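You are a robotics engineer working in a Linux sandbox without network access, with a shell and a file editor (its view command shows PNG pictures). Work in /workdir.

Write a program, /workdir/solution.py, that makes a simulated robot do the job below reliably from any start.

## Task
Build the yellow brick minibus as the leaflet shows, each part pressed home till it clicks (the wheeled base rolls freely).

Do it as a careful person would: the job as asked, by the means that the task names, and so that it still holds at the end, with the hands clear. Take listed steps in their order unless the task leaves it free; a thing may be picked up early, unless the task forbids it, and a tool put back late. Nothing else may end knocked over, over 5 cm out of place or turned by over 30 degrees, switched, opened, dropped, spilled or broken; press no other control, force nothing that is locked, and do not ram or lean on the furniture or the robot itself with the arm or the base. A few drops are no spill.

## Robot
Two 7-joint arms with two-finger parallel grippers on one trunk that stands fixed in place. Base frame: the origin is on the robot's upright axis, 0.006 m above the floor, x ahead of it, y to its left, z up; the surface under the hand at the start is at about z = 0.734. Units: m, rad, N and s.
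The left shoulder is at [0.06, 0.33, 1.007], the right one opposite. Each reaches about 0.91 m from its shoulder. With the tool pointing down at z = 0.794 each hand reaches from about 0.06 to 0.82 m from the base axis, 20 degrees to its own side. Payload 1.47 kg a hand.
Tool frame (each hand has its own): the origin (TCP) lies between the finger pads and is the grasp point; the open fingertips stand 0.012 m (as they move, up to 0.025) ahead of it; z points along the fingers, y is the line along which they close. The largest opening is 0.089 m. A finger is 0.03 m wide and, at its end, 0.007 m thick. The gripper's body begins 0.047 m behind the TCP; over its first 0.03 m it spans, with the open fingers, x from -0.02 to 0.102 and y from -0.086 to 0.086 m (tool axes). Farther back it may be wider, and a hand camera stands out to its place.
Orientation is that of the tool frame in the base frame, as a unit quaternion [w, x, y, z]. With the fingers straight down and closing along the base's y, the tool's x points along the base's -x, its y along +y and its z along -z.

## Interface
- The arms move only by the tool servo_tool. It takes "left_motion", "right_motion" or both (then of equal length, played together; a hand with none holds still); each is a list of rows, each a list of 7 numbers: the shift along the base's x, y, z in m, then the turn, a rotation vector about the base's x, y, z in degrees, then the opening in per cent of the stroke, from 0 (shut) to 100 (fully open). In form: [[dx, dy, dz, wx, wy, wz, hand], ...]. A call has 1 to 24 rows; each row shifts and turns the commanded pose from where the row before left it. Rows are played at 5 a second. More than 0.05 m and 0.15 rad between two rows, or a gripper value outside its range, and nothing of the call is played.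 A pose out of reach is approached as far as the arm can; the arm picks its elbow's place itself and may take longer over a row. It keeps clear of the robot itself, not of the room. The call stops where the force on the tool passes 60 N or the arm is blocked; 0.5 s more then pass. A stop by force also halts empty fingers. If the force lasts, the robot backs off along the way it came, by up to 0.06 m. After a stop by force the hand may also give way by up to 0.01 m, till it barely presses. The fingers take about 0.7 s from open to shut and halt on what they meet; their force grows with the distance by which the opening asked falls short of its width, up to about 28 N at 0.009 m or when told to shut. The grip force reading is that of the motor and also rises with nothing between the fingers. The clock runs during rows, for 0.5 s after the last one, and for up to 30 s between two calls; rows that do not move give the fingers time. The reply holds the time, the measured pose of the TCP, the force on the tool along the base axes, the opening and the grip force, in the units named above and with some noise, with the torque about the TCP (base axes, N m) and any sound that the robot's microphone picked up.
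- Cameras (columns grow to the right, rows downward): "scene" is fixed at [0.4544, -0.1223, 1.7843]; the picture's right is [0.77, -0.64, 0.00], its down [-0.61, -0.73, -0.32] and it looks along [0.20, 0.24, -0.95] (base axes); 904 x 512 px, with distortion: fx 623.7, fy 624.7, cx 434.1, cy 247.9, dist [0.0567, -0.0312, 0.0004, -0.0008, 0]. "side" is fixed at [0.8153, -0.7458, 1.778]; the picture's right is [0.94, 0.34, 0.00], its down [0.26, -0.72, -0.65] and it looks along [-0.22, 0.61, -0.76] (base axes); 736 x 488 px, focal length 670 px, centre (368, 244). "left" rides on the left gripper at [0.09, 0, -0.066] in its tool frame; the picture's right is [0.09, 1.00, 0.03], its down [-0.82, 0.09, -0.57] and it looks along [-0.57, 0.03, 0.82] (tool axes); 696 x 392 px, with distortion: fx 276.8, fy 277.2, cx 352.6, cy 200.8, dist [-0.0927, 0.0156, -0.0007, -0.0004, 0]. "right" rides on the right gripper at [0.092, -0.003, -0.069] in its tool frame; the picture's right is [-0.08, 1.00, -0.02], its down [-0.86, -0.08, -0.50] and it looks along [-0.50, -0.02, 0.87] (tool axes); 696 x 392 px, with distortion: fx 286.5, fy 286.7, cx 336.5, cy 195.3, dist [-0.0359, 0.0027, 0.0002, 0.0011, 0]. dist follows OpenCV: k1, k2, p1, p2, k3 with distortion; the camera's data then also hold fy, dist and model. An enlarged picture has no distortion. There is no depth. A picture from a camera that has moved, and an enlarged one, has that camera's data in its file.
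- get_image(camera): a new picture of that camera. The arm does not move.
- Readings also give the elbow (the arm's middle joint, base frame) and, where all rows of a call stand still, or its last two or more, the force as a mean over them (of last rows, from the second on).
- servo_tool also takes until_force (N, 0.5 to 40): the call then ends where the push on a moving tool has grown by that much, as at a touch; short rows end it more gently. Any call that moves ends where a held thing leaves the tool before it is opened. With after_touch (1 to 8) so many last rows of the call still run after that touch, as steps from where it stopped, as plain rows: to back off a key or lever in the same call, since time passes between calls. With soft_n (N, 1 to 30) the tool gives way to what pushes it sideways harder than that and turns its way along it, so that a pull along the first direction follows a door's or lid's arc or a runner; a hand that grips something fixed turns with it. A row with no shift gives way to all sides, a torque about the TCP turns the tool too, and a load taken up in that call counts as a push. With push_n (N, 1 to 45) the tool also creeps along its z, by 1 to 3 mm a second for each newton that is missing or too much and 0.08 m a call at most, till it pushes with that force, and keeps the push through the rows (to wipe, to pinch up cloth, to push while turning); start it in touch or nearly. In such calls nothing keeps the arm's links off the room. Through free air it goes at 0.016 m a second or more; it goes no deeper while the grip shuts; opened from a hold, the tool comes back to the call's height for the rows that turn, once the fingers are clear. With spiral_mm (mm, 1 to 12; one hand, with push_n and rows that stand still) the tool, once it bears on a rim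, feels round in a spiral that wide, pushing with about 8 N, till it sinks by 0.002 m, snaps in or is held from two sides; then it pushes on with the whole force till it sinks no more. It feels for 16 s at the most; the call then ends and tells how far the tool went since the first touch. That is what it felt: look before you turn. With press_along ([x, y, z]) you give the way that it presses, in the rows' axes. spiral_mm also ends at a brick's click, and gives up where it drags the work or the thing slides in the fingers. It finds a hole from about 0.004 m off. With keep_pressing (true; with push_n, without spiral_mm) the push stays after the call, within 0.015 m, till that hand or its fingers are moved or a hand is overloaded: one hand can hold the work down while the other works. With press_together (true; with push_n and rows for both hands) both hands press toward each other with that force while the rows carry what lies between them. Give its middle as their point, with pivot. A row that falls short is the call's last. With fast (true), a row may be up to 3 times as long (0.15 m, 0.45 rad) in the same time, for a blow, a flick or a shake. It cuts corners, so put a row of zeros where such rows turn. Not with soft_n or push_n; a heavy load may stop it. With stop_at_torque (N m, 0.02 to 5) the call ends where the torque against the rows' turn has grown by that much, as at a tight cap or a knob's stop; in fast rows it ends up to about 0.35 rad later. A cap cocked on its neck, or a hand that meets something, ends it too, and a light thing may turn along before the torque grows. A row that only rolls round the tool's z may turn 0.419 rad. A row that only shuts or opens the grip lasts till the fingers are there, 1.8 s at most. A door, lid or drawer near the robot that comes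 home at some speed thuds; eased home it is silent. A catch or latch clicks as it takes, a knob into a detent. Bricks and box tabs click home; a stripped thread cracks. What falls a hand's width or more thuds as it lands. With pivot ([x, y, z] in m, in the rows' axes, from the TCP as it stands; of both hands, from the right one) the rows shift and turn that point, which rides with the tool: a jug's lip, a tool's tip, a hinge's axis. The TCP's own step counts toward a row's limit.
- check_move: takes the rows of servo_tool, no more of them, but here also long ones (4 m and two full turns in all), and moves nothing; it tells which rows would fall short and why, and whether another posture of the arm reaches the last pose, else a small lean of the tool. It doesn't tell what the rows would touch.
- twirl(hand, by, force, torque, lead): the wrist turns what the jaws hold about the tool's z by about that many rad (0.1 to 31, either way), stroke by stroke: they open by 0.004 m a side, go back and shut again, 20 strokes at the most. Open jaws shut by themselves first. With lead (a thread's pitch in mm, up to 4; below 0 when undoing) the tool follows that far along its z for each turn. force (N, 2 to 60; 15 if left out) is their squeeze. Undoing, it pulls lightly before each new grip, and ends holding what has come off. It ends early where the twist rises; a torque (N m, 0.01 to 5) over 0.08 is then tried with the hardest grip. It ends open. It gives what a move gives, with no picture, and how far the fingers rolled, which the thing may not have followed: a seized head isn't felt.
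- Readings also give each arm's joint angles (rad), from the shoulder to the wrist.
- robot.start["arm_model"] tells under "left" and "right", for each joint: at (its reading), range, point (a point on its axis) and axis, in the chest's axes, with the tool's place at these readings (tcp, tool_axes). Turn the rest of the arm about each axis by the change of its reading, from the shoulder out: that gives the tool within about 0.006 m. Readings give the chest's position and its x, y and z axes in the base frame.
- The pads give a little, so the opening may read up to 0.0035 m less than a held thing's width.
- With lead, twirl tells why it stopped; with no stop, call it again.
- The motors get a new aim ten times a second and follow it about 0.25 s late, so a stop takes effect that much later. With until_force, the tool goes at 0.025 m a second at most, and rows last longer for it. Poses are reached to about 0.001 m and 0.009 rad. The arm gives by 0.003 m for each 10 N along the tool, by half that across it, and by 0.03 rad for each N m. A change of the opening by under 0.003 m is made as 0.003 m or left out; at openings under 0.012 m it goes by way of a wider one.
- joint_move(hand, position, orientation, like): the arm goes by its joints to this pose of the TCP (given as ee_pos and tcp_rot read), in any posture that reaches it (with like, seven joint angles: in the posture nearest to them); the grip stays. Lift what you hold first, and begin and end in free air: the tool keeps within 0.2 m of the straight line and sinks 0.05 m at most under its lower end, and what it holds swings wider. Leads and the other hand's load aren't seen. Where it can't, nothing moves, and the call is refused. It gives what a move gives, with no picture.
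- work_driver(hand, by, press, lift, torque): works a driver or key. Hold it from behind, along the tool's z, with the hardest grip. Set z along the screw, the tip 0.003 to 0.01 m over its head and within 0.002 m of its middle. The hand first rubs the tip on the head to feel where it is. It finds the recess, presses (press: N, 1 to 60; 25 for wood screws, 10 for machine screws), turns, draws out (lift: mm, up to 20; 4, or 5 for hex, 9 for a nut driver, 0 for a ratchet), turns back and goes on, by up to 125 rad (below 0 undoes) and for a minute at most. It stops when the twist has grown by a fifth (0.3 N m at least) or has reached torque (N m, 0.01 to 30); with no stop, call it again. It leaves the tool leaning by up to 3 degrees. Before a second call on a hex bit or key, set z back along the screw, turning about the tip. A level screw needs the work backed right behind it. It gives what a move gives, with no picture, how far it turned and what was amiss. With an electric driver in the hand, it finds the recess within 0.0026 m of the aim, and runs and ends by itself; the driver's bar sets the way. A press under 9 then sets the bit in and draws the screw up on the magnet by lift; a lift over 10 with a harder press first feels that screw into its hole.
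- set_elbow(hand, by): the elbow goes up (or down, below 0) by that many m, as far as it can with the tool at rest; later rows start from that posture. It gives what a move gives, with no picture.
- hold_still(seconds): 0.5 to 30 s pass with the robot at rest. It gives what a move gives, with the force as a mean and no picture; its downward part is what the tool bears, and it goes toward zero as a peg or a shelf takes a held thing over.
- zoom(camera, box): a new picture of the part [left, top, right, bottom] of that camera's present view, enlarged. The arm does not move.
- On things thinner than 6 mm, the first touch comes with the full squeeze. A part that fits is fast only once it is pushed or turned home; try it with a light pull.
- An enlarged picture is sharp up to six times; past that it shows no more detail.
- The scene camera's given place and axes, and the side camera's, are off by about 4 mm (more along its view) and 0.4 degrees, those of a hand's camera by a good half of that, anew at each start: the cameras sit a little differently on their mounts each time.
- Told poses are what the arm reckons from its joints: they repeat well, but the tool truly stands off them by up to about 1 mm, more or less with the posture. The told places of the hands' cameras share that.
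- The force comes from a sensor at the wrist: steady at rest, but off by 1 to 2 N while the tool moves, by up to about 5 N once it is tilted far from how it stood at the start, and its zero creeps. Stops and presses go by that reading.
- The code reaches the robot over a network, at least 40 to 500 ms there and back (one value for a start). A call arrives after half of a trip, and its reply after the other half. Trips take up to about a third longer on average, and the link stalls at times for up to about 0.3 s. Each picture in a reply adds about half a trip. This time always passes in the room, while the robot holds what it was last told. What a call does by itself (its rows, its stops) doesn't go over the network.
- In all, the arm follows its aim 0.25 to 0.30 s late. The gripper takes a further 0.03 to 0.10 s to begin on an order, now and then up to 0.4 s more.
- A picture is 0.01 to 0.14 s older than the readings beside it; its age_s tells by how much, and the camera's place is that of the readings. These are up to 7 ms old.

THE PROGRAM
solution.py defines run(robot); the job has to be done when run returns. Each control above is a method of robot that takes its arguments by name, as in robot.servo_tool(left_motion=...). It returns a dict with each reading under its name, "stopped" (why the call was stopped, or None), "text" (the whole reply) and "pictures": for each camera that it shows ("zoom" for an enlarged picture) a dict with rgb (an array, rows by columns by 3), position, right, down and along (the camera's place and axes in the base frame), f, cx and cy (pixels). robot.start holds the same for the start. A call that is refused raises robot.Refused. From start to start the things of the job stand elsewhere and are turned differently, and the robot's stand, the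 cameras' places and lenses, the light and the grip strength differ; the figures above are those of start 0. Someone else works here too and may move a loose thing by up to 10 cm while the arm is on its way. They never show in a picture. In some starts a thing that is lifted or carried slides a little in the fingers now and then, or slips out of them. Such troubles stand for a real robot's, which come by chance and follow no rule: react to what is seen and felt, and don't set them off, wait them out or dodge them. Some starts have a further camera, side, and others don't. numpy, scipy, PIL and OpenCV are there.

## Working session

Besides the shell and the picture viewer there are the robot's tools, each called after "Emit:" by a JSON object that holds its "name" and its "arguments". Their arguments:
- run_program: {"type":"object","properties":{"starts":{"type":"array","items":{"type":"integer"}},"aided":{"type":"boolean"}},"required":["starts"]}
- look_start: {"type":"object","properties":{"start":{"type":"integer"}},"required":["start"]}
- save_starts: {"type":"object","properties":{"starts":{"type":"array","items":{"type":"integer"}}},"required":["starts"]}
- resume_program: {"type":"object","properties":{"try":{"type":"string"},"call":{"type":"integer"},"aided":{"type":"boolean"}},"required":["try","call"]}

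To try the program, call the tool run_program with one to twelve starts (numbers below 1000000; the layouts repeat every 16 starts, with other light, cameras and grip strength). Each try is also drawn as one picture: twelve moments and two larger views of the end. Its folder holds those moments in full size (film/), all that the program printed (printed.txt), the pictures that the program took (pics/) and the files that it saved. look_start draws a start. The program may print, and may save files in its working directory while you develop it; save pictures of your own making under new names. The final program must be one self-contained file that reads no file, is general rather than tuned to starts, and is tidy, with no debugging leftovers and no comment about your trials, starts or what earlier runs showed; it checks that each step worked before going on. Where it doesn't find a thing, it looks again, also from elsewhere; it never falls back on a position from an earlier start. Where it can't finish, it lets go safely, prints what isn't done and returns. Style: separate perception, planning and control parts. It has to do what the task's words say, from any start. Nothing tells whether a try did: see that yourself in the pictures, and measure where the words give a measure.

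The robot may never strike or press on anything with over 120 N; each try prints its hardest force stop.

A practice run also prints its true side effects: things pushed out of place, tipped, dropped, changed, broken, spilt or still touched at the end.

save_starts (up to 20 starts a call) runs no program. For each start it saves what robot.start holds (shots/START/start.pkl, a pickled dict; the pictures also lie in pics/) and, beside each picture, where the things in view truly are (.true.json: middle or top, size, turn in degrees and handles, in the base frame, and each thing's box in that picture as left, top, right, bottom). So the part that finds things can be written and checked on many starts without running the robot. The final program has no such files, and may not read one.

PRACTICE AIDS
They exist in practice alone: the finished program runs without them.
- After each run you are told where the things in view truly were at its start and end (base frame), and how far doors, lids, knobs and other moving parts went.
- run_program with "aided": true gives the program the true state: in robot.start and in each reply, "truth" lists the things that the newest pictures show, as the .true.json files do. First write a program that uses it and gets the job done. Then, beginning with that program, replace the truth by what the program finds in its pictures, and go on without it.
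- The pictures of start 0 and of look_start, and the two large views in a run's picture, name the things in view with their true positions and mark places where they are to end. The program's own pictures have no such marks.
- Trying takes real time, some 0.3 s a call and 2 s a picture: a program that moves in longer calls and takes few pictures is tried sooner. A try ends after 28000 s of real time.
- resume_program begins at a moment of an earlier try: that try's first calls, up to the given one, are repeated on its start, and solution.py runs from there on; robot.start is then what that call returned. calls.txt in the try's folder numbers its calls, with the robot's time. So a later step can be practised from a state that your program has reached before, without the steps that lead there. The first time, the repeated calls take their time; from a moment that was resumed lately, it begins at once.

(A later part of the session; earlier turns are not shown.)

```bash
cd /workdir && cat dev/p4_plan.py
```

```text
# ======================================================================================
# Planning
# ======================================================================================

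STROKE = 88.7 * MM
PAD_HALF = 15 * MM
POINT_DOWN = np.diag([1.0, -1.0, -1.0])
HAND_EYE = np.array([0.09, 0, -0.067])
HAND_GAZE = np.array([-0.38, 0, 0.925])    # a line of sight that passes well clear of the fingers
RELEASE_GAP = 2 * MM
BACK_LEAN, FORE_LEAN = -28 * DEG, 60 * DEG  # as far as the hand can lean near the table
STUD_FORCE = 7.0                            # for each stud, a good deal more than a click takes
IMPOSSIBLE = 1000.0
REGRASP_COST = 8.0


@dataclass
class World:
    """What is known of the table and the things on it."""
    table: float = 0.74
    bus: np.ndarray = None
    built: tuple = ()
    loose: list = field(default_factory=list)
    trays: list = field(default_factory=list)
    leaflet: list = field(default_factory=list)
    bare: np.ndarray = None
    room: np.ndarray = None
    glimpses: list = field(default_factory=list)
    mishaps: list = field(default_factory=list)

    def dislike(self, tool):
        """A cost for a tool pose near which something went wrong before."""
        return 8 * sum(np.abs(difference(other, tool) / ([0.012] * 3 + [0.2] * 3)).max() < 1 for other in self.mishaps)

    def floor_at(self, places):
        inside = sum((tray.outside(places) < 0 for tray in self.trays), np.zeros(np.shape(places)[:-1]))
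        return self.table + TRAY_FLOOR * (inside > 0)

    def top_at(self, places):
        """The height of the highest known thing at or close beside places."""
        return np.max([self.floor_at(places)] + [
            thing.points[:, 2].max() * (Tray(thing.pose, thing.kind.half[:2]).outside(places) < 5 * MM)
            for thing in self.known() + self.built_parts() if thing.upright], 0)

    def extent(self):
        """Two corners of the stretch of table on which the bus and its parts may be."""
        if len(self.trays) < 2:
            return TableMap.LOW, TableMap.HIGH
        middles = np.array([tray.pose[:2, 3] for tray in self.trays] + ([] if self.bus is None else [self.bus[:2, 3]]))
        return middles.min(0) - 0.23, middles.max(0) + 0.23

    def steps_left(self):
        return [step for step in LEAFLET if step not in self.built]

    def missing(self):
        """The kinds of part of which more are needed than were found."""
        needed, found = [step.kind for step in self.steps_left()], [thing.kind for thing in self.loose]
        return [kind for kind in dict.fromkeys(needed) if needed.count(kind) > found.count(kind)]

    def note(self, things):
        """Adds these things in place of the older sightings that they overlap."""
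        self.loose = [old for old in self.loose if not any(overlap(old, new) for new in things)] + things

    def note_missing(self, things, sure=SURE_MATCH):
        """Adds those of these things that were missing; a less sure sighting is only kept as a glimpse."""
        for thing in things:
            others = [shape_of(other.kind).solids[0].moved(other.pose) for other in self.known() + self.built_parts()]
            if thing.kind in self.missing() and not sinks_into(thing.kind, thing.pose, others):
                (self.loose if thing.quality > sure else self.glimpses).append(thing)

    def trust_glimpses(self):
        """Takes the likeliest glimpses for the parts that are still missing."""
        def credit(thing):
            letdowns = sum(length(tool[:2, 3] - thing.position[:2]) < 0.04 for tool in self.mishaps)
            return thing.quality - 0.05 * letdowns - 0.2 * sinks_into(thing.kind, thing.pose, self.leaflet)

        self.note_missing(sorted(self.glimpses, key=credit, reverse=True), FAIR_MATCH)

    def known(self):
        return [Thing(BASE, self.bus), *self.loose]

    def built_parts(self):
        return [Thing(step.kind, self.bus @ step.seat) for step in self.built]

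    def shapes(self):
        return [bus_shape(self.built).moved(self.bus)] + [shape_of(thing.kind).moved(thing.pose) for thing in self.loose]

    def in_the_way(self):
        """The loose parts that lie on the bus or stand close by it."""
        room = Solid.box(-BASE.half - [0.02, 0.02, -PLATE], BASE.half + [0.02, 0.02, 0.2]).moved(self.bus)
        return [thing for thing in self.loose if room.distance(thing.points).min() < 0]

    def fences(self):
        """What lies beyond the trays on either side counts as solid, since furniture may stand there."""
        low, high = self.extent()
        return [Solid(np.array([Y]), low[1:] - 0.04), Solid(np.array([-Y]), -high[1:] - 0.04)]

    def obstacles(self, near, but=None, with_bus=True):
        solids = [wall for tray in self.trays for wall in tray.solids(self.table)] + self.leaflet + self.fences()
        solids += [solid.moved(thing.pose) for thing in self.loose if thing is not but for solid in bulk_of(thing.kind)]
        if with_bus:
            solids += [solid.moved(self.bus) for solid in bus_bulk(self.built)]
        return [solid for solid in solids if solid.distance(near) < 0.25]

    def skyline(self, start, end, breadth=0.16):
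        """The height of the tallest thing that may stand along a way."""
        way = np.linspace(start[:2], end[:2], 20)
        top = self.table + TRAY_FLOOR + 2 * LEVEL + STUD_HEIGHT
        for thing in self.loose + self.built_parts():
            if length(way - thing.position[:2]).min() < breadth:
                top = max(top, thing.points[:, 2].max())
        return top


@lru_cache(None)
def bulk_of(kind):
    """A part as an obstacle: its body, and a slab round its studs."""
    top = kind.half[2]
    return [shape_of(kind).solids[0], Solid.box([*kind.studs.min(0) - STUD_RADIUS, 0],
                                                [*kind.studs.max(0) + STUD_RADIUS, top + STUD_HEIGHT])]


def bus_bulk(steps):
    return bulk_of(BASE) + [solid.moved(step.seat) for step in steps for solid in bulk_of(step.kind)]


def fingertip(opening):
    """How far the fingertips stand ahead of the TCP: they swing forward as the fingers shut."""
    swing = 0.0355 - (STROKE - opening) / 2
    return np.sqrt(0.055 ** 2 - swing ** 2) - 0.030


def finger_blocks(inner, outer):
    """The corners of the boxes that the fingers fill between two openings (tool frame)."""
    tip = max(fingertip(inner), fingertip(outer))
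    blocks = [((-PAD_HALF, inner / 2, tip - 0.044), (PAD_HALF, outer / 2 + 0.007, tip)),
              ((-0.013, inner / 2, tip - 0.044), (0.013, outer / 2 + 0.013, tip - 0.010)),
              ((-0.020, inner / 2 + 0.003, -0.047), (0.020, outer / 2 + 0.032, tip - 0.042))]
    return blocks + [((x0, -y1, z0), (x1, -y0, z1)) for (x0, y0, z0), (x1, y1, z1) in blocks]


@lru_cache(None)
def hand_points(inner, outer):
    """Points that fill the fingers, the gripper's body, its camera and the wrist (tool frame)."""
    def fill(low, high, step):
        return grid(*[np.linspace(a, b, int((b - a) / step) + 2) for a, b in zip(low, high)])

    body = [((-0.025, -0.086, -0.08), (0.025, 0.086, -0.047)), ((0.06, -0.025, -0.11), (0.12, 0.025, -0.047)),
            ((-0.06, -0.06, -0.25), (0.06, 0.06, -0.08))]
    steps = [7 * MM, 9 * MM, 15 * MM] * 2 + [0.04, 0.03, 0.07]
    return np.vstack([fill(*block, step) for block, step in zip(finger_blocks(inner, outer) + body, steps)])


def finger_screens(tool, opening):
    """The fingers as solids that hide things from the hand's camera, and the edges that sink into the pads."""
    spare = np.array([1.5 * MM, 0, 1.5 * MM])
    return [Solid.box(low - spare, high + spare).moved(tool)
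            for low, high in finger_blocks(opening - 2 * MM, opening + 3 * MM)]


def clearance(points, solids):
    return min([solid.distance(points).min() for solid in solids], default=1.0)


def bearing(shoulder, place):
    return np.arctan2(place[1] - shoulder[1], place[0] - shoulder[0])


def wrist_angle(shoulder, tool):
    """The hand's turn from the middle of its range, where its camera is on the far side."""
    return wrap(heading(tool) - bearing(shoulder, tool[:3, 3]))


def lean_of(tool):
    return np.arcsin(np.clip(tool[2, 0], -1, 1))


def hand_down(shoulder, place, angle=0.0, lean=0.0):
    """A tool pose at this wrist angle; a lean lifts the camera and tips the fingers toward it."""
    return pose(place, turn(Z * (bearing(shoulder, place) + angle)) @ POINT_DOWN @ turn(Y * lean))


def strain(shoulder, tool):
    """A cost that grows as the arm nears full stretch, the trunk or the other arm.

    It also grows as the wrist nears the end of its range, or would flip because the hand lines up with the forearm.
    """
    axis = tool[:3, 2]
    wrist = tool[:3, 3] - 0.247 * axis
    back = shoulder - wrist
    stretch = length(back - 0.076 * unit(back - axis * (back @ axis)))
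    way = complex(*axis[:2]) * np.exp(-1j * bearing(shoulder, wrist))
    bend = np.interp(stretch, [0.2, 0.5, 0.62], [10, 38, 58]) * DEG - np.arctan2(way.real, -axis[2])
    return (np.interp(stretch, [0.15, 0.22, 0.54, 0.595, 0.612, 0.62, 1], [IMPOSSIBLE, 0, 0, 1, 8, 100, 9000])
            + np.interp(wrist[0], [0.18, 0.26], [20, 0]) + np.interp(-np.sign(shoulder[1]) * wrist[1], [0.1, 0.2, 0.4], [0, 2, 40])
            + np.interp(abs(wrist_angle(shoulder, tool)) / DEG, [0, 95, 130, 145, 150], [0, 0.4, 2, 12, IMPOSSIBLE])
            + np.interp(np.hypot(max(0, bend), 0.3 * way.imag), [0, 0.1, 0.24], [30, 4, 0]))


@dataclass(eq=False)
class Grasp:
    """A way to hold a part: the tool's pose in the part's frame and the width between the pads."""
    tool: np.ndarray
    width: float
    cost: float


def grasp_at(angle, offset, tip_height, width, cost, lean=0.0, roll=0.0):
    rotation = turn(Z * angle) @ turn(X * roll) @ POINT_DOWN @ turn(Y * lean)
    tips = turn(Z * angle) @ [offset + 6 * MM * np.tan(lean), 0, tip_height + PAD_HALF * abs(np.sin(lean))]
    return Grasp(pose(tips - fingertip(width) * rotation[:, 2], rotation), width, cost + 3 * abs(lean) + 40 * abs(roll))


@lru_cache(None)
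def upright_grasps(kind):
    """The ways to take an upright part from above."""
    if kind is BASE:
        return [grasp_at(angle, 0, -8 * MM, 2 * kind.half[1], 0, lean * DEG, roll * DEG)
                for angle, lean, roll in itertools.product((0, np.pi), (0, 15, 28, 40), (0, 7, -7))]
    grasps = []
    heights = (7, 13, 22, 29) if kind.form == "window" else (3.5, 6.5, 10, 13.5)
    for angle in np.arange(0, 360, 22.5 if kind.form == "round" else 90):
        breadth, reach = kind.half[:2] if angle % 180 == 0 else kind.half[1::-1]
        by_lip = kind.form == "slope" and angle % 180 == 0
        offsets = [0] if kind.form == "round" else [*span(max(breadth - 10 * MM, 14 * MM), 7 * MM), 2.5 * MM, -2.5 * MM]
        for offset, height, lean in itertools.product(offsets, [2] if by_lip else heights, (0, 14, 26, 38)):
            cost = 40 * abs(offset) + 3 * (height * MM / kind.height) ** 2 + 3 * by_lip
            grasps.append(grasp_at(angle * DEG, offset, height * MM - kind.half[2], 2 * reach, cost, lean * DEG))
    return grasps


def toppled_grasps(thing):
    """The ways to take a part that is not upright. A hand that leans back can then turn its studs up."""
    kind, (along, across, studs) = thing.kind, thing.pose[:3, :3].T
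    pinches = [(unit(np.cross(Z + 1e-3 * X, studs)), 0)] if kind.form == "round" else [(along, 0), (across, 1)]
    bottom, top = (extreme(thing.points[:, 2]) - thing.position[2] for extreme in (min, max))
    grasps = []
    for axis, number in [pinch for pinch in pinches + [(studs, 2)] if abs(pinch[0][2]) < 0.6]:
        extra = STUD_HEIGHT * (number == 2)
        frame = inverse(thing.pose) @ pose(thing.position + extra / 2 * studs, turn(Z * np.arctan2(-axis[0], axis[1])))
        for angle, offset, depth, lean in itertools.product((0, np.pi), span(14 * MM, 7 * MM), (24 * MM, 11 * MM),
                                                            (BACK_LEAN, 0, 14 * DEG, 26 * DEG, 38 * DEG)):
            if kind.form == "round" and depth < kind.half[0] and extra == 0:
                continue
            grasp = grasp_at(angle, offset, max(bottom + 2 * MM, top - depth), 2 * kind.half[number] + extra,
                             150 * abs(offset) + 0.02 / depth + 500 * extra + 10 * abs(axis[2]), lean)
            grasp.tool = frame @ grasp.tool
            turns_up = lean < 0 and extra == 0 and studs[2] < 0.7 and (frame[2, :3] @ turn(Z * angle))[0] > -0.1
            grasp.cost += 0 if turns_up else REGRASP_COST + IMPOSSIBLE * (lean < 0)
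            grasps.append(grasp)
    return grasps


def studs_of(kind, place):
    """The feet of a part's studs."""
    return apply(place, np.c_[kind.studs, np.full(len(kind.studs), kind.half[2])])


def studs_under(step, studs):
    """Those of these studs that enter a part (bus frame)."""
    sockets = apply(step.seat, np.c_[step.kind.cells, np.full(len(step.kind.cells), -step.kind.half[2])])
    return studs[length(studs[:, None] - sockets).min(1) < MM]


@lru_cache(None)
def bearing_studs(step):
    return studs_under(step, np.vstack([studs_of(BASE, np.eye(4))] + [studs_of(s.kind, s.seat) for s in LEAFLET]))


def bearing_point(step):
    return bearing_studs(step).mean(0)


def uppermost(steps):
    """Those of these steps on which none of the others stands."""
    return [step for step in steps if not any(len(studs_under(other, studs_of(step.kind, step.seat))) for other in steps)]


def seat_offset(step, bus, part):
    """How far a part is shifted and turned from its seat, where it bears on the studs (bus frame)."""
    point = pose(bearing_point(step))
    return min((to_twist(inverse(bus @ point) @ part @ inverse(step.seat @ likeness) @ point)
                for likeness in step.kind.likenesses), key=lambda twist: length(twist[3:]))


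def tips_bus(step):
    """Whether a part is pressed on behind the rear axle, so that the front has to be held down."""
    return bearing_point(step)[0] < -AXLE


def is_at_rear(world, shoulder):
    return shoulder[1] * world.bus[1, 0] < 0


def plan_brace(world, shoulder):
    """The pose in which shut fingers, leaning in from the front, rest on the bus's foremost top studs."""
    studs = np.vstack([studs_of(step.kind, step.seat) for step in world.built])
    x, _, z = studs[np.argmax(studs[:, 0] + studs[:, 2])]
    options = []
    for sign in (1, -1):
        rotation = turn(Y * 40 * DEG) @ turn(Z * sign * 90 * DEG) @ POINT_DOWN
        edge = min((rotation @ [0, y, fingertip(0)] for y in (7 * MM, -7 * MM)), key=lambda corner: corner[2])
        options.append(world.bus @ pose([x, 0, z + STUD_HEIGHT] - edge, rotation))
    return min(options, key=lambda tool: strain(shoulder, tool))


@dataclass
class Seating:
    """A way to set a held part on, and how hard the hand can press it without its sliding."""
    cost: float
    seat: np.ndarray
    force: float


def plan_seating(world, step, shoulder, hold, width, leeway=0.0):
    """The best way to set a part on with this hold (the tool in the part's frame).

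    A hold across a single row of studs will not do: the camera cannot tell how far off the part is.
    """
    options = []
    along = apply(inverse(hold), shape_of(step.kind).points)[:, 0]
    pinch = np.clip([along.min(), along.max()], -PAD_HALF, PAD_HALF)
    bulk = bus_bulk(world.built)
    for likeness in step.kind.likenesses:
        seat = step.seat @ likeness
        tool = seat @ hold
        margin = clearance(apply(tool, hand_points(width, width + 2 * RELEASE_GAP)), bulk) + leeway
        lever = length((apply(tool, [pinch.mean(), 0, fingertip(width) - 6 * MM]) - bearing_point(step))[:2])
        marks = apply(seat, np.outer(np.linspace(-1, 1, 5), step.kind.half * Z))
        hidden = np.any([solid.hides(marks, unit(apply(tool, HAND_EYE) - marks)) for solid in bulk[2::2]], 0).mean()
        cost = (np.interp(margin / MM, [0, 0.6, 1.4, 3], [IMPOSSIBLE, 5, 0.5, 0]) + np.interp(lever / MM, [2, 6, 14, 25], [0, 4, 6, 12])
                + np.interp(np.ptp(pinch) / MM, [8, 15], [10, 0]) + strain(shoulder, world.bus @ tool)
                + np.interp(lean_of(tool) / DEG, [-25, -15, -5, 5, 28, 45], [30, 4, 0, 0, 2, 12])
                + IMPOSSIBLE * (width < 1.5 * PITCH) + 3 * hidden)
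        if tips_bus(step) and (tool[0, 0] > -0.5 or tool[0, 2] < -0.2 or not is_at_rear(world, shoulder)):
            cost += IMPOSSIBLE
        options.append(Seating(cost, seat, min(STUD_FORCE * len(bearing_studs(step)), 31 / np.hypot(1, lever / (8 * MM)))))
    return min(options, key=lambda option: option.cost)


def plan_thumb(world, step, shoulder):
    """The pose in which shut fingers stand on the studs of a part that is home."""
    studs = studs_of(step.kind, step.seat)
    top = np.clip(bearing_point(step), studs.min(0), studs.max(0)) + (STUD_HEIGHT + fingertip(0)) * Z
    others = bus_bulk([other for other in world.built if other is not step])
    tools = [pose(top, turn(Z * angle * DEG) @ POINT_DOWN) for angle in ([180] if tips_bus(step) else [0, 90, 180, 270])]
    return world.bus @ min(tools, key=lambda tool: strain(shoulder, world.bus @ tool)
                           + np.interp(clearance(apply(tool, hand_points(0, 0)), others) / MM, [0, 4], [20, 0]))


@dataclass
class Pick:
    cost: float
    thing: Thing
    side: str
    grasp: Grasp
    opening: float
    direct: bool

    @property
    def tool(self):
        return self.thing.pose @ self.grasp.tool


def plan_pick(world, things, shoulders, step=None):
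    """The best way to pick up one of these things; direct if it can be seated as it is held."""
    options = []
    for thing, (side, shoulder) in itertools.product(things, shoulders.items()):
        later = [other for other in world.steps_left() if step and other is not step]
        spare = 3 * (is_at_rear(world, shoulder) and any(tips_bus(other) and other.kind is thing.kind for other in later))
        for grasp in upright_grasps(thing.kind) if thing.upright else toppled_grasps(thing):
            tool = thing.pose @ grasp.tool
            options.append((grasp.cost + strain(shoulder, tool) + world.dislike(tool) + spare, thing, side, grasp))
    obstacles = {thing: world.obstacles(thing.position, thing, thing.kind is not BASE) for thing in things}
    best = None
    for cost, thing, side, grasp in sorted(options, key=lambda option: option[0]):
        if cost >= (best.cost if best else IMPOSSIBLE):
            break
        seating = REGRASP_COST
        if step and thing.upright:
            seating = plan_seating(world, step, shoulders[side], grasp.tool, grasp.width).cost
        cost += min(seating, REGRASP_COST)
        for gap in (9 * MM, 5 * MM, 3 * MM, 2 * MM):
            points = apply(thing.pose @ grasp.tool, hand_points(grasp.width, grasp.width + 2 * gap))
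            margin = min(gap, clearance(points, obstacles[thing]))
            total = cost + np.interp(margin / MM, [-4, 0, 1, 2, 3, 5, 9], [200, 30, 9, 3.5, 1.5, 0.3, 0])
            if best is None or total < best.cost:
                best = Pick(total, thing, side, grasp, grasp.width + 2 * gap, seating < REGRASP_COST)
    return best


def plan_work_pose(world, shoulders, side, load):
    """Where the held base is best built on: on bare table in easy reach of both arms, rolling crosswise."""
    far = np.max([length(world.bare - shoulder[:2]) for shoulder in shoulders.values()], 0)
    cost = np.interp(far, [0.45, 0.55, 0.6, 0.66, 1.5], [0, 0.3, 1.3, 8, 300])
    cost += np.interp(world.room, [0, 0.08, 0.1, 0.13, 0.2], [100, 8, 2, 0.3, 0])
    cost += np.interp(world.bare[:, 0], [0.3, 0.45], [1.5, 0])
    spot = np.r_[world.bare[cost.argmin()], world.table + underside(BASE, np.eye(3))]
    return min((pose(spot, turn(Z * angle * DEG)) for angle in (90, -90)),
               key=lambda place: strain(shoulders[side], place @ inverse(load.pose)))


def plan_free_spot(world, shoulders, near):
    """A bare place for a part, in easy reach of these arms and back from the table's edge."""
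    room = np.min([world.room, Tray(world.bus, np.array([0.075, 0.055])).outside(world.bare)]
                  + [length(world.bare - thing.position[:2]) - 0.04 for thing in world.loose], 0)
    cost = np.interp(room, [-0.1, 0.05, 0.09], [300, 10, 0]) + 3 * length(world.bare - near[:2])
    cost += np.interp(world.bare[:, 0] - world.bare[:, 0].min(), [0.04, 0.14], [3, 0])
    for shoulder in shoulders:
        cost += np.interp(length(world.bare - shoulder[:2]), [0, 0.3, 0.38, 0.55, 0.65, 1.5], [300, 5, 0, 0, 5, 300])
    return world.bare[cost.argmin()]


def plan_staging(world, shoulders, side, tool, load, step):
    """The pose in which the held part is put down on the bare table, so that it is best taken anew.

    It is put down flat; a toppled part that was taken leaning back is turned up by a quarter.
    """
    shoulder = shoulders[side]
    parts = [tool @ pose(rotation=turn(Y * (lean - lean_of(tool)))) @ load.pose for lean in np.linspace(BACK_LEAN, FORE_LEAN, 89)]
    part = parts[-1] if lean_of(tool) < 0.9 * BACK_LEAN else max(parts, key=lambda part: np.abs(part[2, :3]).max())
    options = []
    for takers, angle in itertools.product(([shoulder], shoulders.values()), span(90 * DEG, 30 * DEG)):
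        spot = plan_free_spot(world, takers, tool[:3, 3])
        swing = turn(Z * (bearing(shoulder, spot) + angle - heading(tool)))
        place = pose([*spot, world.table + underside(load.kind, part)], swing @ part[:3, :3])
        hand = place @ inverse(load.pose)
        margin = clearance(apply(hand, hand_points(0, STROKE)), world.obstacles(hand[:3, 3]))
        pick = plan_pick(world, [Thing(load.kind, levelled(place))], shoulders, step)
        cost = strain(shoulder, hand) + world.dislike(hand) + np.interp(margin, [0, 0.02], [50, 0]) + length(spot - tool[:2, 3])
        options.append((cost + (pick.cost + REGRASP_COST * (not pick.direct) if pick else IMPOSSIBLE), place))
    return min(options, key=lambda option: option[0])[1]


def plan_view(world, shoulders, point, distance, angle):
    """The cost, the arm and the tool pose for a hand's camera to look at a point, at about this wrist angle."""
    options = []
    for (side, shoulder), lean, change in itertools.product(shoulders.items(), (0, 15 * DEG, 30 * DEG), span(1.2, 0.4)):
        tool = hand_down(shoulder, point, angle + change, lean) @ pose(-HAND_EYE - distance * HAND_GAZE)
        margin = clearance(apply(tool, hand_points(STROKE, STROKE)), world.leaflet + world.fences())
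        options.append((strain(shoulder, tool) + IMPOSSIBLE * (margin < 0.02) + lean + 3 * abs(change)
                        + length(point - shoulder), side, tool))
    return min(options, key=lambda option: option[0])


def plan_search(world, near):
    """Places on the table that are looked at for a lost part, those near a point first."""
    middles = np.array([world.bus[:2, 3]] + [tray.pose[:2, 3] for tray in world.trays])
    places = world.bus[:2, 3] + grid(np.arange(3) * 0.16, span(0.54, 0.18))
    places = places[(length(places[:, None] - middles).min(1) < 0.25) | (len(world.trays) < 2)]
    return sorted(np.c_[places, world.floor_at(places)], key=lambda place: length(place - near))


def plan_sidestep(step, built):
    """A small shift (bus frame) that keeps a part clear of its neighbours on the way down."""
    points = apply(step.seat, shape_of(step.kind).points) + 2 * STUD_HEIGHT * Z
    shifts = 2.5 * MM * np.array([0 * X, X, -X, Y, -Y])
    return max(shifts, key=lambda shift: round(min(2 * MM, clearance(points + shift, bus_bulk(built))), 4))


def plan_climb(shoulder, tool, height):
    """The stops on the way up to a height; a hand that leans far then straightens, so that it can turn."""
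    top = raised(tool, max(0.0, height - tool[2, 3]))
    stops = [top] if height - tool[2, 3] > 3 * MM else []
    return stops + [hand_down(shoulder, top[:3, 3], wrist_angle(shoulder, tool))] if lean_of(tool) > 45 * DEG else stops


def plan_path(shoulder, start, goal, stride):
    """Tool poses along a straight way, with the wrist turning the way round that it can."""
    angles = [wrist_angle(shoulder, tool) for tool in (start, goal)]
    tilts = [turn_vector(inverse(hand_down(shoulder, tool[:3, 3], angle)) @ tool)
             for tool, angle in zip((start, goal), angles)]
    way = np.linspace(start[:3, 3], goal[:3, 3], 11)
    swing = np.abs(10 * wrap(np.diff(bearing(shoulder, way.T))) + angles[1] - angles[0]).max()
    rows = max(length(way[-1] - way[0]) / stride, (swing + length(tilts[1] - tilts[0])) / 0.125)
    speeds = np.ones(int(rows) + 1) if rows < 2 else np.r_[0.5, np.ones(int(rows)), 0.5]
    path = []
    for share in np.cumsum(speeds) / speeds.sum():
        place, angle, tilt = (a + (b - a) * share for a, b in ((start[:3, 3], goal[:3, 3]), angles, tilts))
        path.append(hand_down(shoulder, place, angle) @ pose(rotation=turn(tilt)))
    return path
```

```bash
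cd /workdir && cat dev/p7_job.py && cat dev/p3_table.py
```

```text
# ======================================================================================
# The job
# ======================================================================================

ATTEMPTS = 7
NUDGES = 0.6 * MM * np.array([0 * X, 0 * X, 0 * X, X, Y, -X, -Y, 0 * X])
CAUGHT = 3.6 * MM       # over its seat: a part that stands lower has the studs in its mouth
FLUSH = 1.8 * MM


class Builder(Workshop):
    """Goes through the leaflet."""

    def __init__(self, robot):
        super().__init__(robot)
        self.prepared = False

    # ---- one step

    def brace(self, arm):
        """Holds the front of the bus down with shut fingers."""
        world = self.world
        self.helper, arm.opening = arm, 0
        self.travel(arm, raised(plan_brace(world, arm.shoulder), 0.025))
        self.see_bus(arm.look_at(apply(world.bus, 1.1 * bus_shape(world.built).points)), arm.screens)
        goal = plan_brace(world, arm.shoulder)
        arm.move(raised(goal, 8 * MM), 0.01)
        if not arm.feel(raised(goal, -6 * MM)) or abs(arm.tool[2, 3] - goal[2, 3]) > 5 * MM:
            raise Setback("the fingers did not come to rest on the bus")
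        arm.play([arm.stroke(2.5 * MM)] * 2)

    def end_brace(self):
        helper, self.helper = self.helper, None
        if helper:
            helper.relax()
            helper.move(raised(helper.tool, 0.03), 0.01)
            self.park(helper)

    def sight(self, arm, step, slack=0.3):
        """Measures the held part and the bus in one picture; gives the part's offset from its seat."""
        world, tool = self.world, arm.tool
        guess, seat = tool @ arm.load.pose, world.bus @ step.seat
        points = shape_of(step.kind).points
        picture = arm.look_at(np.vstack([apply(guess, 1.3 * points), apply(seat, 1.3 * points),
                                         around(seat[:3, 3] - step.kind.half[2] * Z, 0.03 + 0.03 * slack, 0.005)]))
        part, quality = follow_held(picture, step.kind, guess, tool, arm.screens + bodies(world.built, world.bus))
        if quality < FAINT_MATCH:
            raise Setback(f"the {step.kind.name} does not show in the hand")
        arm.load.pose = inverse(tool) @ part
        self.see_bus(picture, arm.screens + [solid.moved(part) for solid in bulk_of(step.kind)], slack)
        return seat_offset(step, world.bus, part)

    def set_on(self, arm, step):
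        """Sets the held part on so that the studs enter it, and presses it as hard as the hold allows.

        A part that stays on top of the studs is lifted and aimed anew: rubbing it would only roll the base.
        """
        world, clicks = self.world, self.link.clicks + 1

        def seating():
            plan = plan_seating(world, step, arm.shoulder, inverse(arm.load.pose), round(arm.width, 3), 0.7 * MM)
            if plan.cost > 3 * REGRASP_COST:
                raise Setback(f"the {step.kind.name} sits badly in the fingers")
            return plan

        def goal(shift):
            return world.bus @ pose(shift) @ seat @ inverse(arm.load.pose)

        seat, sidestep = seating().seat, plan_sidestep(step, world.built)
        foot = (world.bus @ seat)[2, 3] - step.kind.half[2]
        clear = max(0.0, world.skyline(world.bus[:3, 3], world.bus[:3, 3]) - foot) + 0.015
        self.carry(arm, world.bus @ pose(sidestep + clear * Z) @ seat)
        if tips_bus(step):
            self.brace(self.other(arm))
        if length(self.sight(arm, step, 1.0)[:2] - sidestep[:2]) > 1.5 * MM:
            seating()
            arm.move(goal(sidestep + (clear - 4 * MM) * Z))
        if arm.feel(goal(sidestep + (STUD_HEIGHT + 5 * MM) * Z), 4, 5 * MM):
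            raise Setback(f"the {step.kind.name} met something on its way down")
        for number, nudge in enumerate(NUDGES):
            force = seating().force
            arm.move(goal(nudge + (STUD_HEIGHT + 3 * MM) * Z))
            bus_came_along = self.sight(arm, step)[2] < CAUGHT
            arm.alight(goal(nudge + (CAUGHT - 0.4 * MM - 4 * MM * bus_came_along) * Z))
            *aside, height = self.sight(arm, step)[:3]
            in_line = length(aside) < (0.58 + 0.12 * number) * MM and height < STUD_HEIGHT + 0.3 * MM * number
            if in_line or height < CAUGHT - 0.6 * MM or bus_came_along:
                part = arm.tool @ arm.load.pose
                arm.press(apply(world.bus, np.minimum(bearing_point(step), [AXLE - 4 * MM, 1, 1])), force, clicks)
                arm.load.pose = inverse(arm.tool) @ part
                deep_enough = FLUSH if force > 0.8 * STUD_FORCE * len(bearing_studs(step)) else CAUGHT
                if self.link.clicks >= clicks or min(height, self.sight(arm, step)[2]) < deep_enough:
                    arm.let_go(RELEASE_GAP)
                    return
            else:
                arm.relax()
        arm.move(goal(sidestep + clear * Z), 5 * MM)
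        raise Setback(f"the {step.kind.name} does not find its studs")

    def inspect(self, arm, steps):
        """Looks at the bus with the hand as it stands; gives what shows at the seats of these steps."""
        world = self.world
        new = tuple(step for step in steps if step not in world.built)
        if arm.opening < STROKE:
            arm.grip(STROKE)
        picture = arm.look_at(apply(world.bus, 1.1 * bus_shape(world.built + new).points))
        self.see_bus(picture, arm.screens + bodies(new, raised(world.bus, STUD_HEIGHT)))
        return [track_seated(picture, step, world.built, world.bus, arm.screens) for step in steps]

    def press_home(self, arm, step):
        """Presses with the shut fingers on a part that stands on its studs, till it clicks."""
        world, clicks = self.world, self.link.clicks + 1
        arm.grip(0)
        if tips_bus(step) and not self.helper:
            self.travel(arm, raised(plan_thumb(world, step, arm.shoulder), 0.03))
            self.brace(self.other(arm))
        goal = plan_thumb(world, step, arm.shoulder)
        self.travel(arm, raised(goal, 0.012))
        if not arm.feel(raised(goal, -4 * MM)):
            raise Setback(f"the fingers missed the {step.kind.name}")
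        arm.press(apply(arm.tool, fingertip(0) * Z), 14 + 5 * len(bearing_studs(step)), clicks)
        arm.move(raised(arm.tool, 0.04), 0.015)

    def finish(self, arm, step):
        """Sees to it that a part that was set on has clicked and sits flush; tells whether it does."""
        world = self.world
        for presses in range(4):
            if presses:
                self.press_home(arm, step)
            part, = self.inspect(arm, [step])
            if part.quality < FAINT_MATCH:
                raise Setback(f"the {step.kind.name} is not on its studs")
            offset = seat_offset(step, world.bus, part.pose)
            if length(offset[:2]) > (1.2 if offset[2] > CAUGHT - 0.4 * MM else 2.5) * MM:
                break
            if offset[2] < FLUSH and (self.link.clicks > len(world.built) or presses >= 2):
                world.built += (step,)
                return True
        world.loose.append(part)
        return False

    def view_step(self, step, angle=0.0):
        """Brings a hand that can press on this step's part over the bus; gives its arm."""
        sides = [side for side in self.arms if is_at_rear(self.world, self.shoulders[side]) or not tips_bus(step)]
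        return self.view(apply(self.world.bus, step.seat[2, 3] * Z), 0.2, angle, sides)

    def build_next(self):
        """Does the leaflet's next step; its part may stand on its studs already."""
        world = self.world
        step = world.steps_left()[0]
        for thing in world.in_the_way():
            if thing.kind is step.kind and length(seat_offset(step, world.bus, thing.pose)[:3]) < 5 * MM:
                world.loose.remove(thing)
                self.finish(self.view_step(step), step)
                self.end_brace()
        for _ in range(3):
            if step not in world.built:
                arm = self.fetch(step)
                self.set_on(arm, step)
                self.finish(arm, step)
                self.end_brace()
        if step not in world.built:
            raise Setback(f"the {step.kind.name} does not go home")
        print(f"The {step.title} is on.")

    def make_fast(self):
        """Presses the uppermost parts again if one of them was heard to pop out."""
        world = self.world
        for step in reversed(uppermost(world.built)):
            if self.link.clicks < len(world.built):
                arm = self.view_step(step)
                if self.inspect(arm, [step])[0].quality < FAINT_MATCH:
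                    raise Setback(f"the {step.title} has come off")
                self.press_home(arm, step)
                self.end_brace()
        self.link.clicks = len(world.built)

    def check_bus(self):
        """Looks the bus over from two sides: for a part that stands on its studs, and for one that has come off."""
        world = self.world
        steps = uppermost(world.built) + world.steps_left()[:1]
        parts = {}
        for angle in (-45 * DEG, 45 * DEG):
            for step, part in zip(steps, self.inspect(self.view_step(steps[-1], angle), steps)):
                if step not in parts or part.quality > parts[step].quality:
                    parts[step] = Thing(step.kind, inverse(world.bus) @ part.pose, part.quality)
        standing = [step for step in world.steps_left()[:1] if parts[step].quality > CLEAR_MATCH]
        for step in uppermost(world.built + tuple(standing)):
            part = parts[step]
            gap = length(seat_offset(step, np.eye(4), part.pose)[:3]) if part.quality > FAINT_MATCH else np.inf
            unexplained = self.link.clicks < len(world.built) or not world.steps_left()
            if step in world.built and gap > FLUSH and unexplained:
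                world.built = tuple(other for other in world.built if other is not step)
                self.link.clicks = len(world.built)
            if step not in world.built and part.quality > FAIR_MATCH:
                world.note([Thing(step.kind, world.bus @ part.pose)])

    # ---- the whole

    def free_hands(self):
        """Leaves a held part on its studs or else puts it down, and takes both hands off the bus."""
        world = self.world
        for arm, step in itertools.product(self.arms.values(), world.steps_left()[:1]):
            if arm.load and length(seat_offset(step, world.bus, arm.tool @ arm.load.pose)[:3]) < 6 * MM:
                arm.let_go(RELEASE_GAP)
        self.end_brace()
        for arm in self.arms.values():
            if arm.last_load and not arm.load and arm.width > PITCH:
                self.reclaim(arm)
            if arm.load:
                self.set_aside(arm, next((step for step in world.steps_left()[:1] if step.kind is arm.load.kind), None))

    def regroup(self, attempt):
        """Frees the hands and looks at everything anew, each time from another side."""
        near = min((arm.tool[:3, 3] for arm in self.arms.values()), key=lambda place: place[2])
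        self.free_hands()
        self.survey(thoroughly=self.prepared)
        if self.prepared:
            self.check_bus()
            self.search(near, (0, 70, -70)[(attempt - 1) % 3] * DEG)

    def persist(self, task, *arguments):
        """Does a task, regrouping after each setback, be it in the room or in making sense of a picture."""
        for attempt in range(ATTEMPTS):
            try:
                if attempt:
                    self.regroup(attempt)
                return task(*arguments)
            except Exception as setback:
                print(f"Setback: {setback}.")
        raise Setback("too many setbacks in a row")

    def place_base(self):
        self.set_aside(self.take(self.approach([Thing(BASE, self.world.bus)], None)))

    def choose_rear(self):
        """The bare base has two like ends; the rear is the one beside the arm that fetches the rear window."""
        world = self.world
        kind = next(step.kind for step in LEAFLET if tips_bus(step))
        pick = None if world.built else plan_pick(world, [t for t in world.loose if t.kind is kind], self.shoulders)
        if pick and not is_at_rear(world, self.shoulders[pick.side]):
            world.bus = world.bus @ BASE.likenesses[1]

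    def advance(self):
        """Builds the next step; with the last one on, looks the bus over."""
        if not self.world.in_the_way():
            self.make_fast()
        if self.world.steps_left():
            self.build_next()
        if not self.world.steps_left():
            self.make_fast()
            self.check_bus()

    def work(self):
        self.persist(self.survey)
        self.persist(self.place_base)
        for arm in sorted(self.arms.values(), key=lambda arm: arm.parked):
            self.persist(self.calibrate, arm)
        self.persist(self.align_scene)
        self.persist(self.survey)
        self.persist(self.choose_rear)
        self.prepared = True
        for _ in range(2 * len(LEAFLET)):
            if self.world.steps_left():
                self.persist(self.advance)

    def withdraw(self):
        """Lets go of what is held and takes the hands clear."""
        for task in [self.free_hands] + [partial(self.park, arm) for arm in self.arms.values()]:
            try:
                task()
            except Exception as setback:
                print(f"Setback: {setback}.")


def run(robot):
    builder = Builder(robot)
    try:
        builder.work()
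    except Setback as setback:
        print(f"Giving up: {setback}.")
    builder.withdraw()
    left = [step.title for step in builder.world.steps_left()]
    print(f"Not done: {', '.join(left)}." if left else "The minibus is built.")
@dataclass
class Tray:
    pose: np.ndarray
    half: np.ndarray

    def outside(self, places):
        """How far places (x, y) lie outside the tray; below zero within it."""
        local = (np.asarray(places)[..., :2] - self.pose[:2, 3]) @ self.pose[:2, :2]
        return (np.abs(local) - self.half).max(-1)

    def solids(self, table):
        block = Solid.box([*-self.half, table - 0.1], [*self.half, table + TRAY_RIM])
        walls = [block.cut(-way, way * np.r_[self.half - TRAY_WALL, 0]) for way in (X, -X, Y, -Y)]
        return [solid.moved(self.pose) for solid in walls]


class TableMap:
    """A picture laid flat on a level plane, with the table's own colour made grey."""
    CELL = 2 * MM
    LOW, HIGH = np.array([0.2, -0.8]), np.array([1.15, 0.8])

    def __init__(self, picture, height):
        axes = [np.arange(a, b, self.CELL) for a, b in zip(self.LOW, self.HIGH)]
        points = grid(*axes, [height]).reshape(len(axes[0]), len(axes[1]), 3)
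        rgb = cv2.remap(picture.smooth, picture.project(points).astype(np.float32), None, cv2.INTER_LINEAR) + 4
        self.height, self.places = height, points[..., :2]
        self.shown = (picture.margin(points) > 3) & (rgb.max(2) > 5)
        tints = (rgb / rgb.mean(2, keepdims=True))[self.shown]
        usual = np.median(tints, 0)
        for radius in (0.15, 0.1, 0.06):
            usual = np.median(np.vstack([tints[length(tints - usual) < radius], usual]), 0)
        self.rgb = rgb / usual

    def patches(self, mask, least_area):
        """The outlines of a mask's patches in the base frame, the largest first."""
        outlines = cv2.findContours(mask, cv2.RETR_EXTERNAL, cv2.CHAIN_APPROX_NONE)[0]
        large = [outline for outline in outlines if cv2.contourArea(outline) * self.CELL ** 2 > least_area]
        return [(self.LOW + outline[:, 0, ::-1] * self.CELL).astype(np.float32)
                for outline in sorted(large, key=cv2.contourArea, reverse=True)]

    def trays(self):
        greenness = self.rgb[..., 1] / self.rgb[..., ::2].max(2) - 1
        green = (greenness > 0.45 * np.median(np.r_[greenness[greenness > 0.04], 0.2])).astype(np.uint8)
        boxes = map(cv2.minAreaRect, self.patches(cv2.morphologyEx(green, cv2.MORPH_OPEN, np.ones((3, 3))), 0.02))
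        return [Tray(pose([*middle, 0], turn(Z * angle * DEG)), np.array(size) / 2)
                for middle, size, angle in boxes if 0.15 < min(size) and max(size) < 0.45]

    def clutter(self, base):
        """Edges of some length, but for those of the base."""
        shade = cv2.GaussianBlur(np.log(self.rgb + 20), (0, 0), 1.0)
        edges = cv2.Canny(np.clip(90 * (shade - 3), 0, 255).astype(np.uint8), 22, 50, L2gradient=True)
        edges[length(self.places - base[:2]) < 0.115] = 0
        _, labels, sizes, _ = cv2.connectedComponentsWithStats(edges)
        return ((sizes[labels, cv2.CC_STAT_AREA] > 15) & (edges > 0)).astype(np.uint8)

    def beside(self, trays):
        return np.min([tray.outside(self.places) for tray in trays] + [np.ones(self.shown.shape)], 0)

    def bare_places(self, trays, base):
        """Places on the bare table round the base, and how much room each of them has."""
        free = self.shown & (self.clutter(base) == 0) & (self.beside(trays) > 0)
        room = cv2.distanceTransform(free.astype(np.uint8), cv2.DIST_L2, 5) * self.CELL
        labels = cv2.connectedComponents((room > 0.04).astype(np.uint8))[1]
        bare = ((labels == labels.flat[length(self.places - base[:2]).argmin()]) & (labels > 0))[::4, ::4]
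        return self.places[::4, ::4][bare], room[::4, ::4][bare]

    def leaflet(self, trays, base):
        """The printed card that leans back behind the base, as solids."""
        behind = (self.places[..., 0] > base[0] + 0.05) & (np.abs(self.places[..., 1] - base[1]) < 0.4)
        printed = self.clutter(base) * (behind & (self.beside(trays) > 0.02))
        for operation, size in ((cv2.MORPH_CLOSE, 39), (cv2.MORPH_OPEN, 25)):
            printed = cv2.morphologyEx(printed, operation, np.ones((size, size)))
        solids = []
        for outline in self.patches(printed, 0.015)[:1]:
            foot = cv2.convexHull(outline[outline[:, 0] < outline[:, 0].min() + 0.15])[:, 0]
            sides = unit(np.roll(foot, -1, 0) - foot)[:, ::-1] * [1, -1]
            sides *= np.sign((sides * (foot - foot.mean(0))).sum(1))[:, None]
            normals = unit(np.c_[sides, 0.25 * (sides[:, 0] < -0.8)])
            solids.append(Solid(normals, (normals * np.c_[foot, np.full(len(foot), self.height)]).sum(1) + 0.015))
        return solids


def track(picture, shape, guess, shifts, turns, doubt, screens=(), hop=0.0):
    """Finds a shape near a guess, among these shifts and turns (base frame) about its middle."""
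    edges = shown_edges(picture, shape, guess, screens).thinned(300)
    if len(edges.points) < 25:
        return guess, 0.0
    rotations, centres = turn(turns) @ guess[:3, :3], guess[:3, 3] + shifts
    scores = scan(picture, edges, rotations, centres, density=1.5 / MM)
    r, c = np.unravel_index(scores.argmax(), scores.shape)
    return fit_firmly(picture, shape, pose(centres[c], rotations[r]), doubt, screens, hop)[:2]


def track_bus(picture, steps, guess, screens=(), slack=1.0, depth=0.0):
    """Finds the bus near a guess; it rolls along more readily than it shifts sideways."""
    shifts = grid(span(22 * MM * slack, 1.5 * MM), span(9 * MM * slack, 1.5 * MM), span(depth, 3 * MM))
    turns = np.outer(span(6 * DEG * slack, 1.5 * DEG), Z)
    doubt = [5 * MM] * 3 + [2 * DEG] * 3
    return track(picture, bus_shape(steps), guess, shifts @ guess[:3, :3].T, turns, doubt, screens, PITCH * (slack >= 1))


def find_bus(pictures, steps, low, high, floor_at, screens=()):
    """Finds the partly built bus anywhere between two corners; gives its pose and its match."""
    sample = bus_shape(steps).seen_from(10 * Z).thinned(250)
    rotations = turn(np.outer(np.arange(0, 360, 2.5) * DEG, Z))
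    hints = []
    for picture, spots in share_out(pictures, low, high, floor_at):
        window = (int(0.06 * picture.scale(spots.mean(0))) | 1,) * 2
        busy = cv2.blur(np.abs(picture.edge_field(1.0)), window) > 0.08
        centres = spots + Z * underside(BASE, np.eye(3))
        hints += [(*hint, picture) for hint in sweep(picture, sample, rotations, centres[picture.read(busy, centres)])]
    hints.sort(key=lambda hint: -hint[1])
    return max((track_bus(picture, steps, place, screens) for place, _, picture in hints[:8]),
               key=lambda result: result[1], default=(None, 0.0))


def follow_bus(picture, steps, guess, screens=(), slack=1.0):
    """Finds the bus near where it was, or else a little farther off."""
    near = track_bus(picture, steps, guess, screens, slack)
    far = track_bus(picture, steps, guess, screens, 2.5, 3 * MM) if near[1] < CLEAR_MATCH else near
    return far if far[1] > near[1] + 0.05 else near


def track_held(picture, kind, guess, tool, screens=(), slack=1.0):
    """Finds the part between the fingers, where it can slide along the pads and swing about them."""
    slide = span(7.5 * MM * slack, 1.5 * MM)
    shifts = grid(slide, [0], slide) @ tool[:3, :3].T
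    spins = span(10 * DEG * slack, 5 * DEG) if kind.form == "round" else [0]
    turns = grid([0], span(15 * DEG * slack, 3 * DEG), spins) @ tool[:3, :3].T
    return track(picture, shape_of(kind), guess, shifts, turns, [4 * MM] * 3 + [3 * DEG] * 3, screens)


def follow_held(picture, kind, guess, tool, screens=()):
    """Finds the held part; that it has slid is only believed where this matches clearly better."""
    place, quality = track_held(picture, kind, guess, tool, screens, 0.3)
    for slack in (1.0, 2.0):
        if quality < SURE_MATCH:
            other = track_held(picture, kind, guess, tool, screens, slack)
            if other[1] > max(quality + 0.08, CLEAR_MATCH - 0.05) and not sinks_into(kind, other[0], screens):
                place, quality = other
    return place, quality


def clings(picture, part, tool, opening, screens):
    """Whether a part that was held (tool frame) hangs on one of the opened fingers."""
    shift = (opening / 2 - np.abs(part.points[:, 1]).max()) * Y
    return any(track_held(picture, part.kind, tool @ pose(way * shift) @ part.pose, tool, screens)[1] > CLEAR_MATCH
               for way in (1, -1))


def track_part(picture, thing, screens=(), hop=PITCH):
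    """Finds a part within a few millimetres of where it should be, by its edges alone."""
    shifts = grid(span(7.5 * MM, 1.5 * MM), span(7.5 * MM, 1.5 * MM), span(2 * MM, 2 * MM))
    turns = np.outer(span(9 * DEG, 3 * DEG), Z)
    return Thing(thing.kind, *track(picture, shape_of(thing.kind), thing.pose, shifts, turns,
                                    [3 * MM] * 3 + [2 * DEG] * 3, screens, hop))


def track_either_way(picture, thing, screens):
    """Finds a part near where it should be; from afar, its studs may have been taken for its underside."""
    parts = [track_part(picture, Thing(thing.kind, thing.pose @ pose(rotation=turn(np.pi * axis))), screens)
             for axis in (0 * X, X, Y, Z)[:4 if thing.kind.symmetry == 1 else 2]]
    return max(parts, key=lambda part: part.quality + 0.03 * (part is parts[0]))


def track_seated(picture, step, built, bus, screens=()):
    """Finds a part on its seat or on the studs round it."""
    screens = [*screens, *bodies([other for other in built if other is not step], bus)]
    shifts = np.outer(np.arange(0, 5, 0.7) * MM, Z)
    near = Thing(step.kind, *track(picture, shape_of(step.kind), bus @ step.seat, shifts, np.zeros((1, 3)),
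                                   [2 * MM] * 3 + [2 * DEG] * 3, screens))
    far = track_part(picture, Thing(step.kind, raised(bus @ step.seat, STUD_HEIGHT)), screens, hop=0.0)
    for part in (near, far):
        part.quality *= not sinks_into(step.kind, part.pose, [*screens, shape_of(BASE).solids[0].moved(bus)])
    return far if far.quality > near.quality + 0.05 else near


def solve_mount(sightings):
    """A hand camera's mount error and the base's pose, from (told camera pose, base in camera) pairs."""
    first = sightings[0][0] @ sightings[0][1]
    noise = np.array([0.3 * MM] * 3 + [0.2 * DEG] * 3)

    def misfit(values):
        mount, base = from_twist(values[:6]), first @ from_twist(values[6:])
        errors = [to_twist(inverse(base) @ told @ mount @ seen) / noise for told, seen in sightings]
        return np.r_[np.ravel(errors), values[:3] / (4 * MM), values[3:6] / (0.4 * DEG), base[:2, 2] / (0.15 * DEG)]

    result = least_squares(misfit, np.zeros(12), loss="soft_l1", x_scale=1e-3)
    return from_twist(result.x[:6]), first @ from_twist(result.x[6:]), float(np.sqrt(np.mean(result.fun ** 2)))
```

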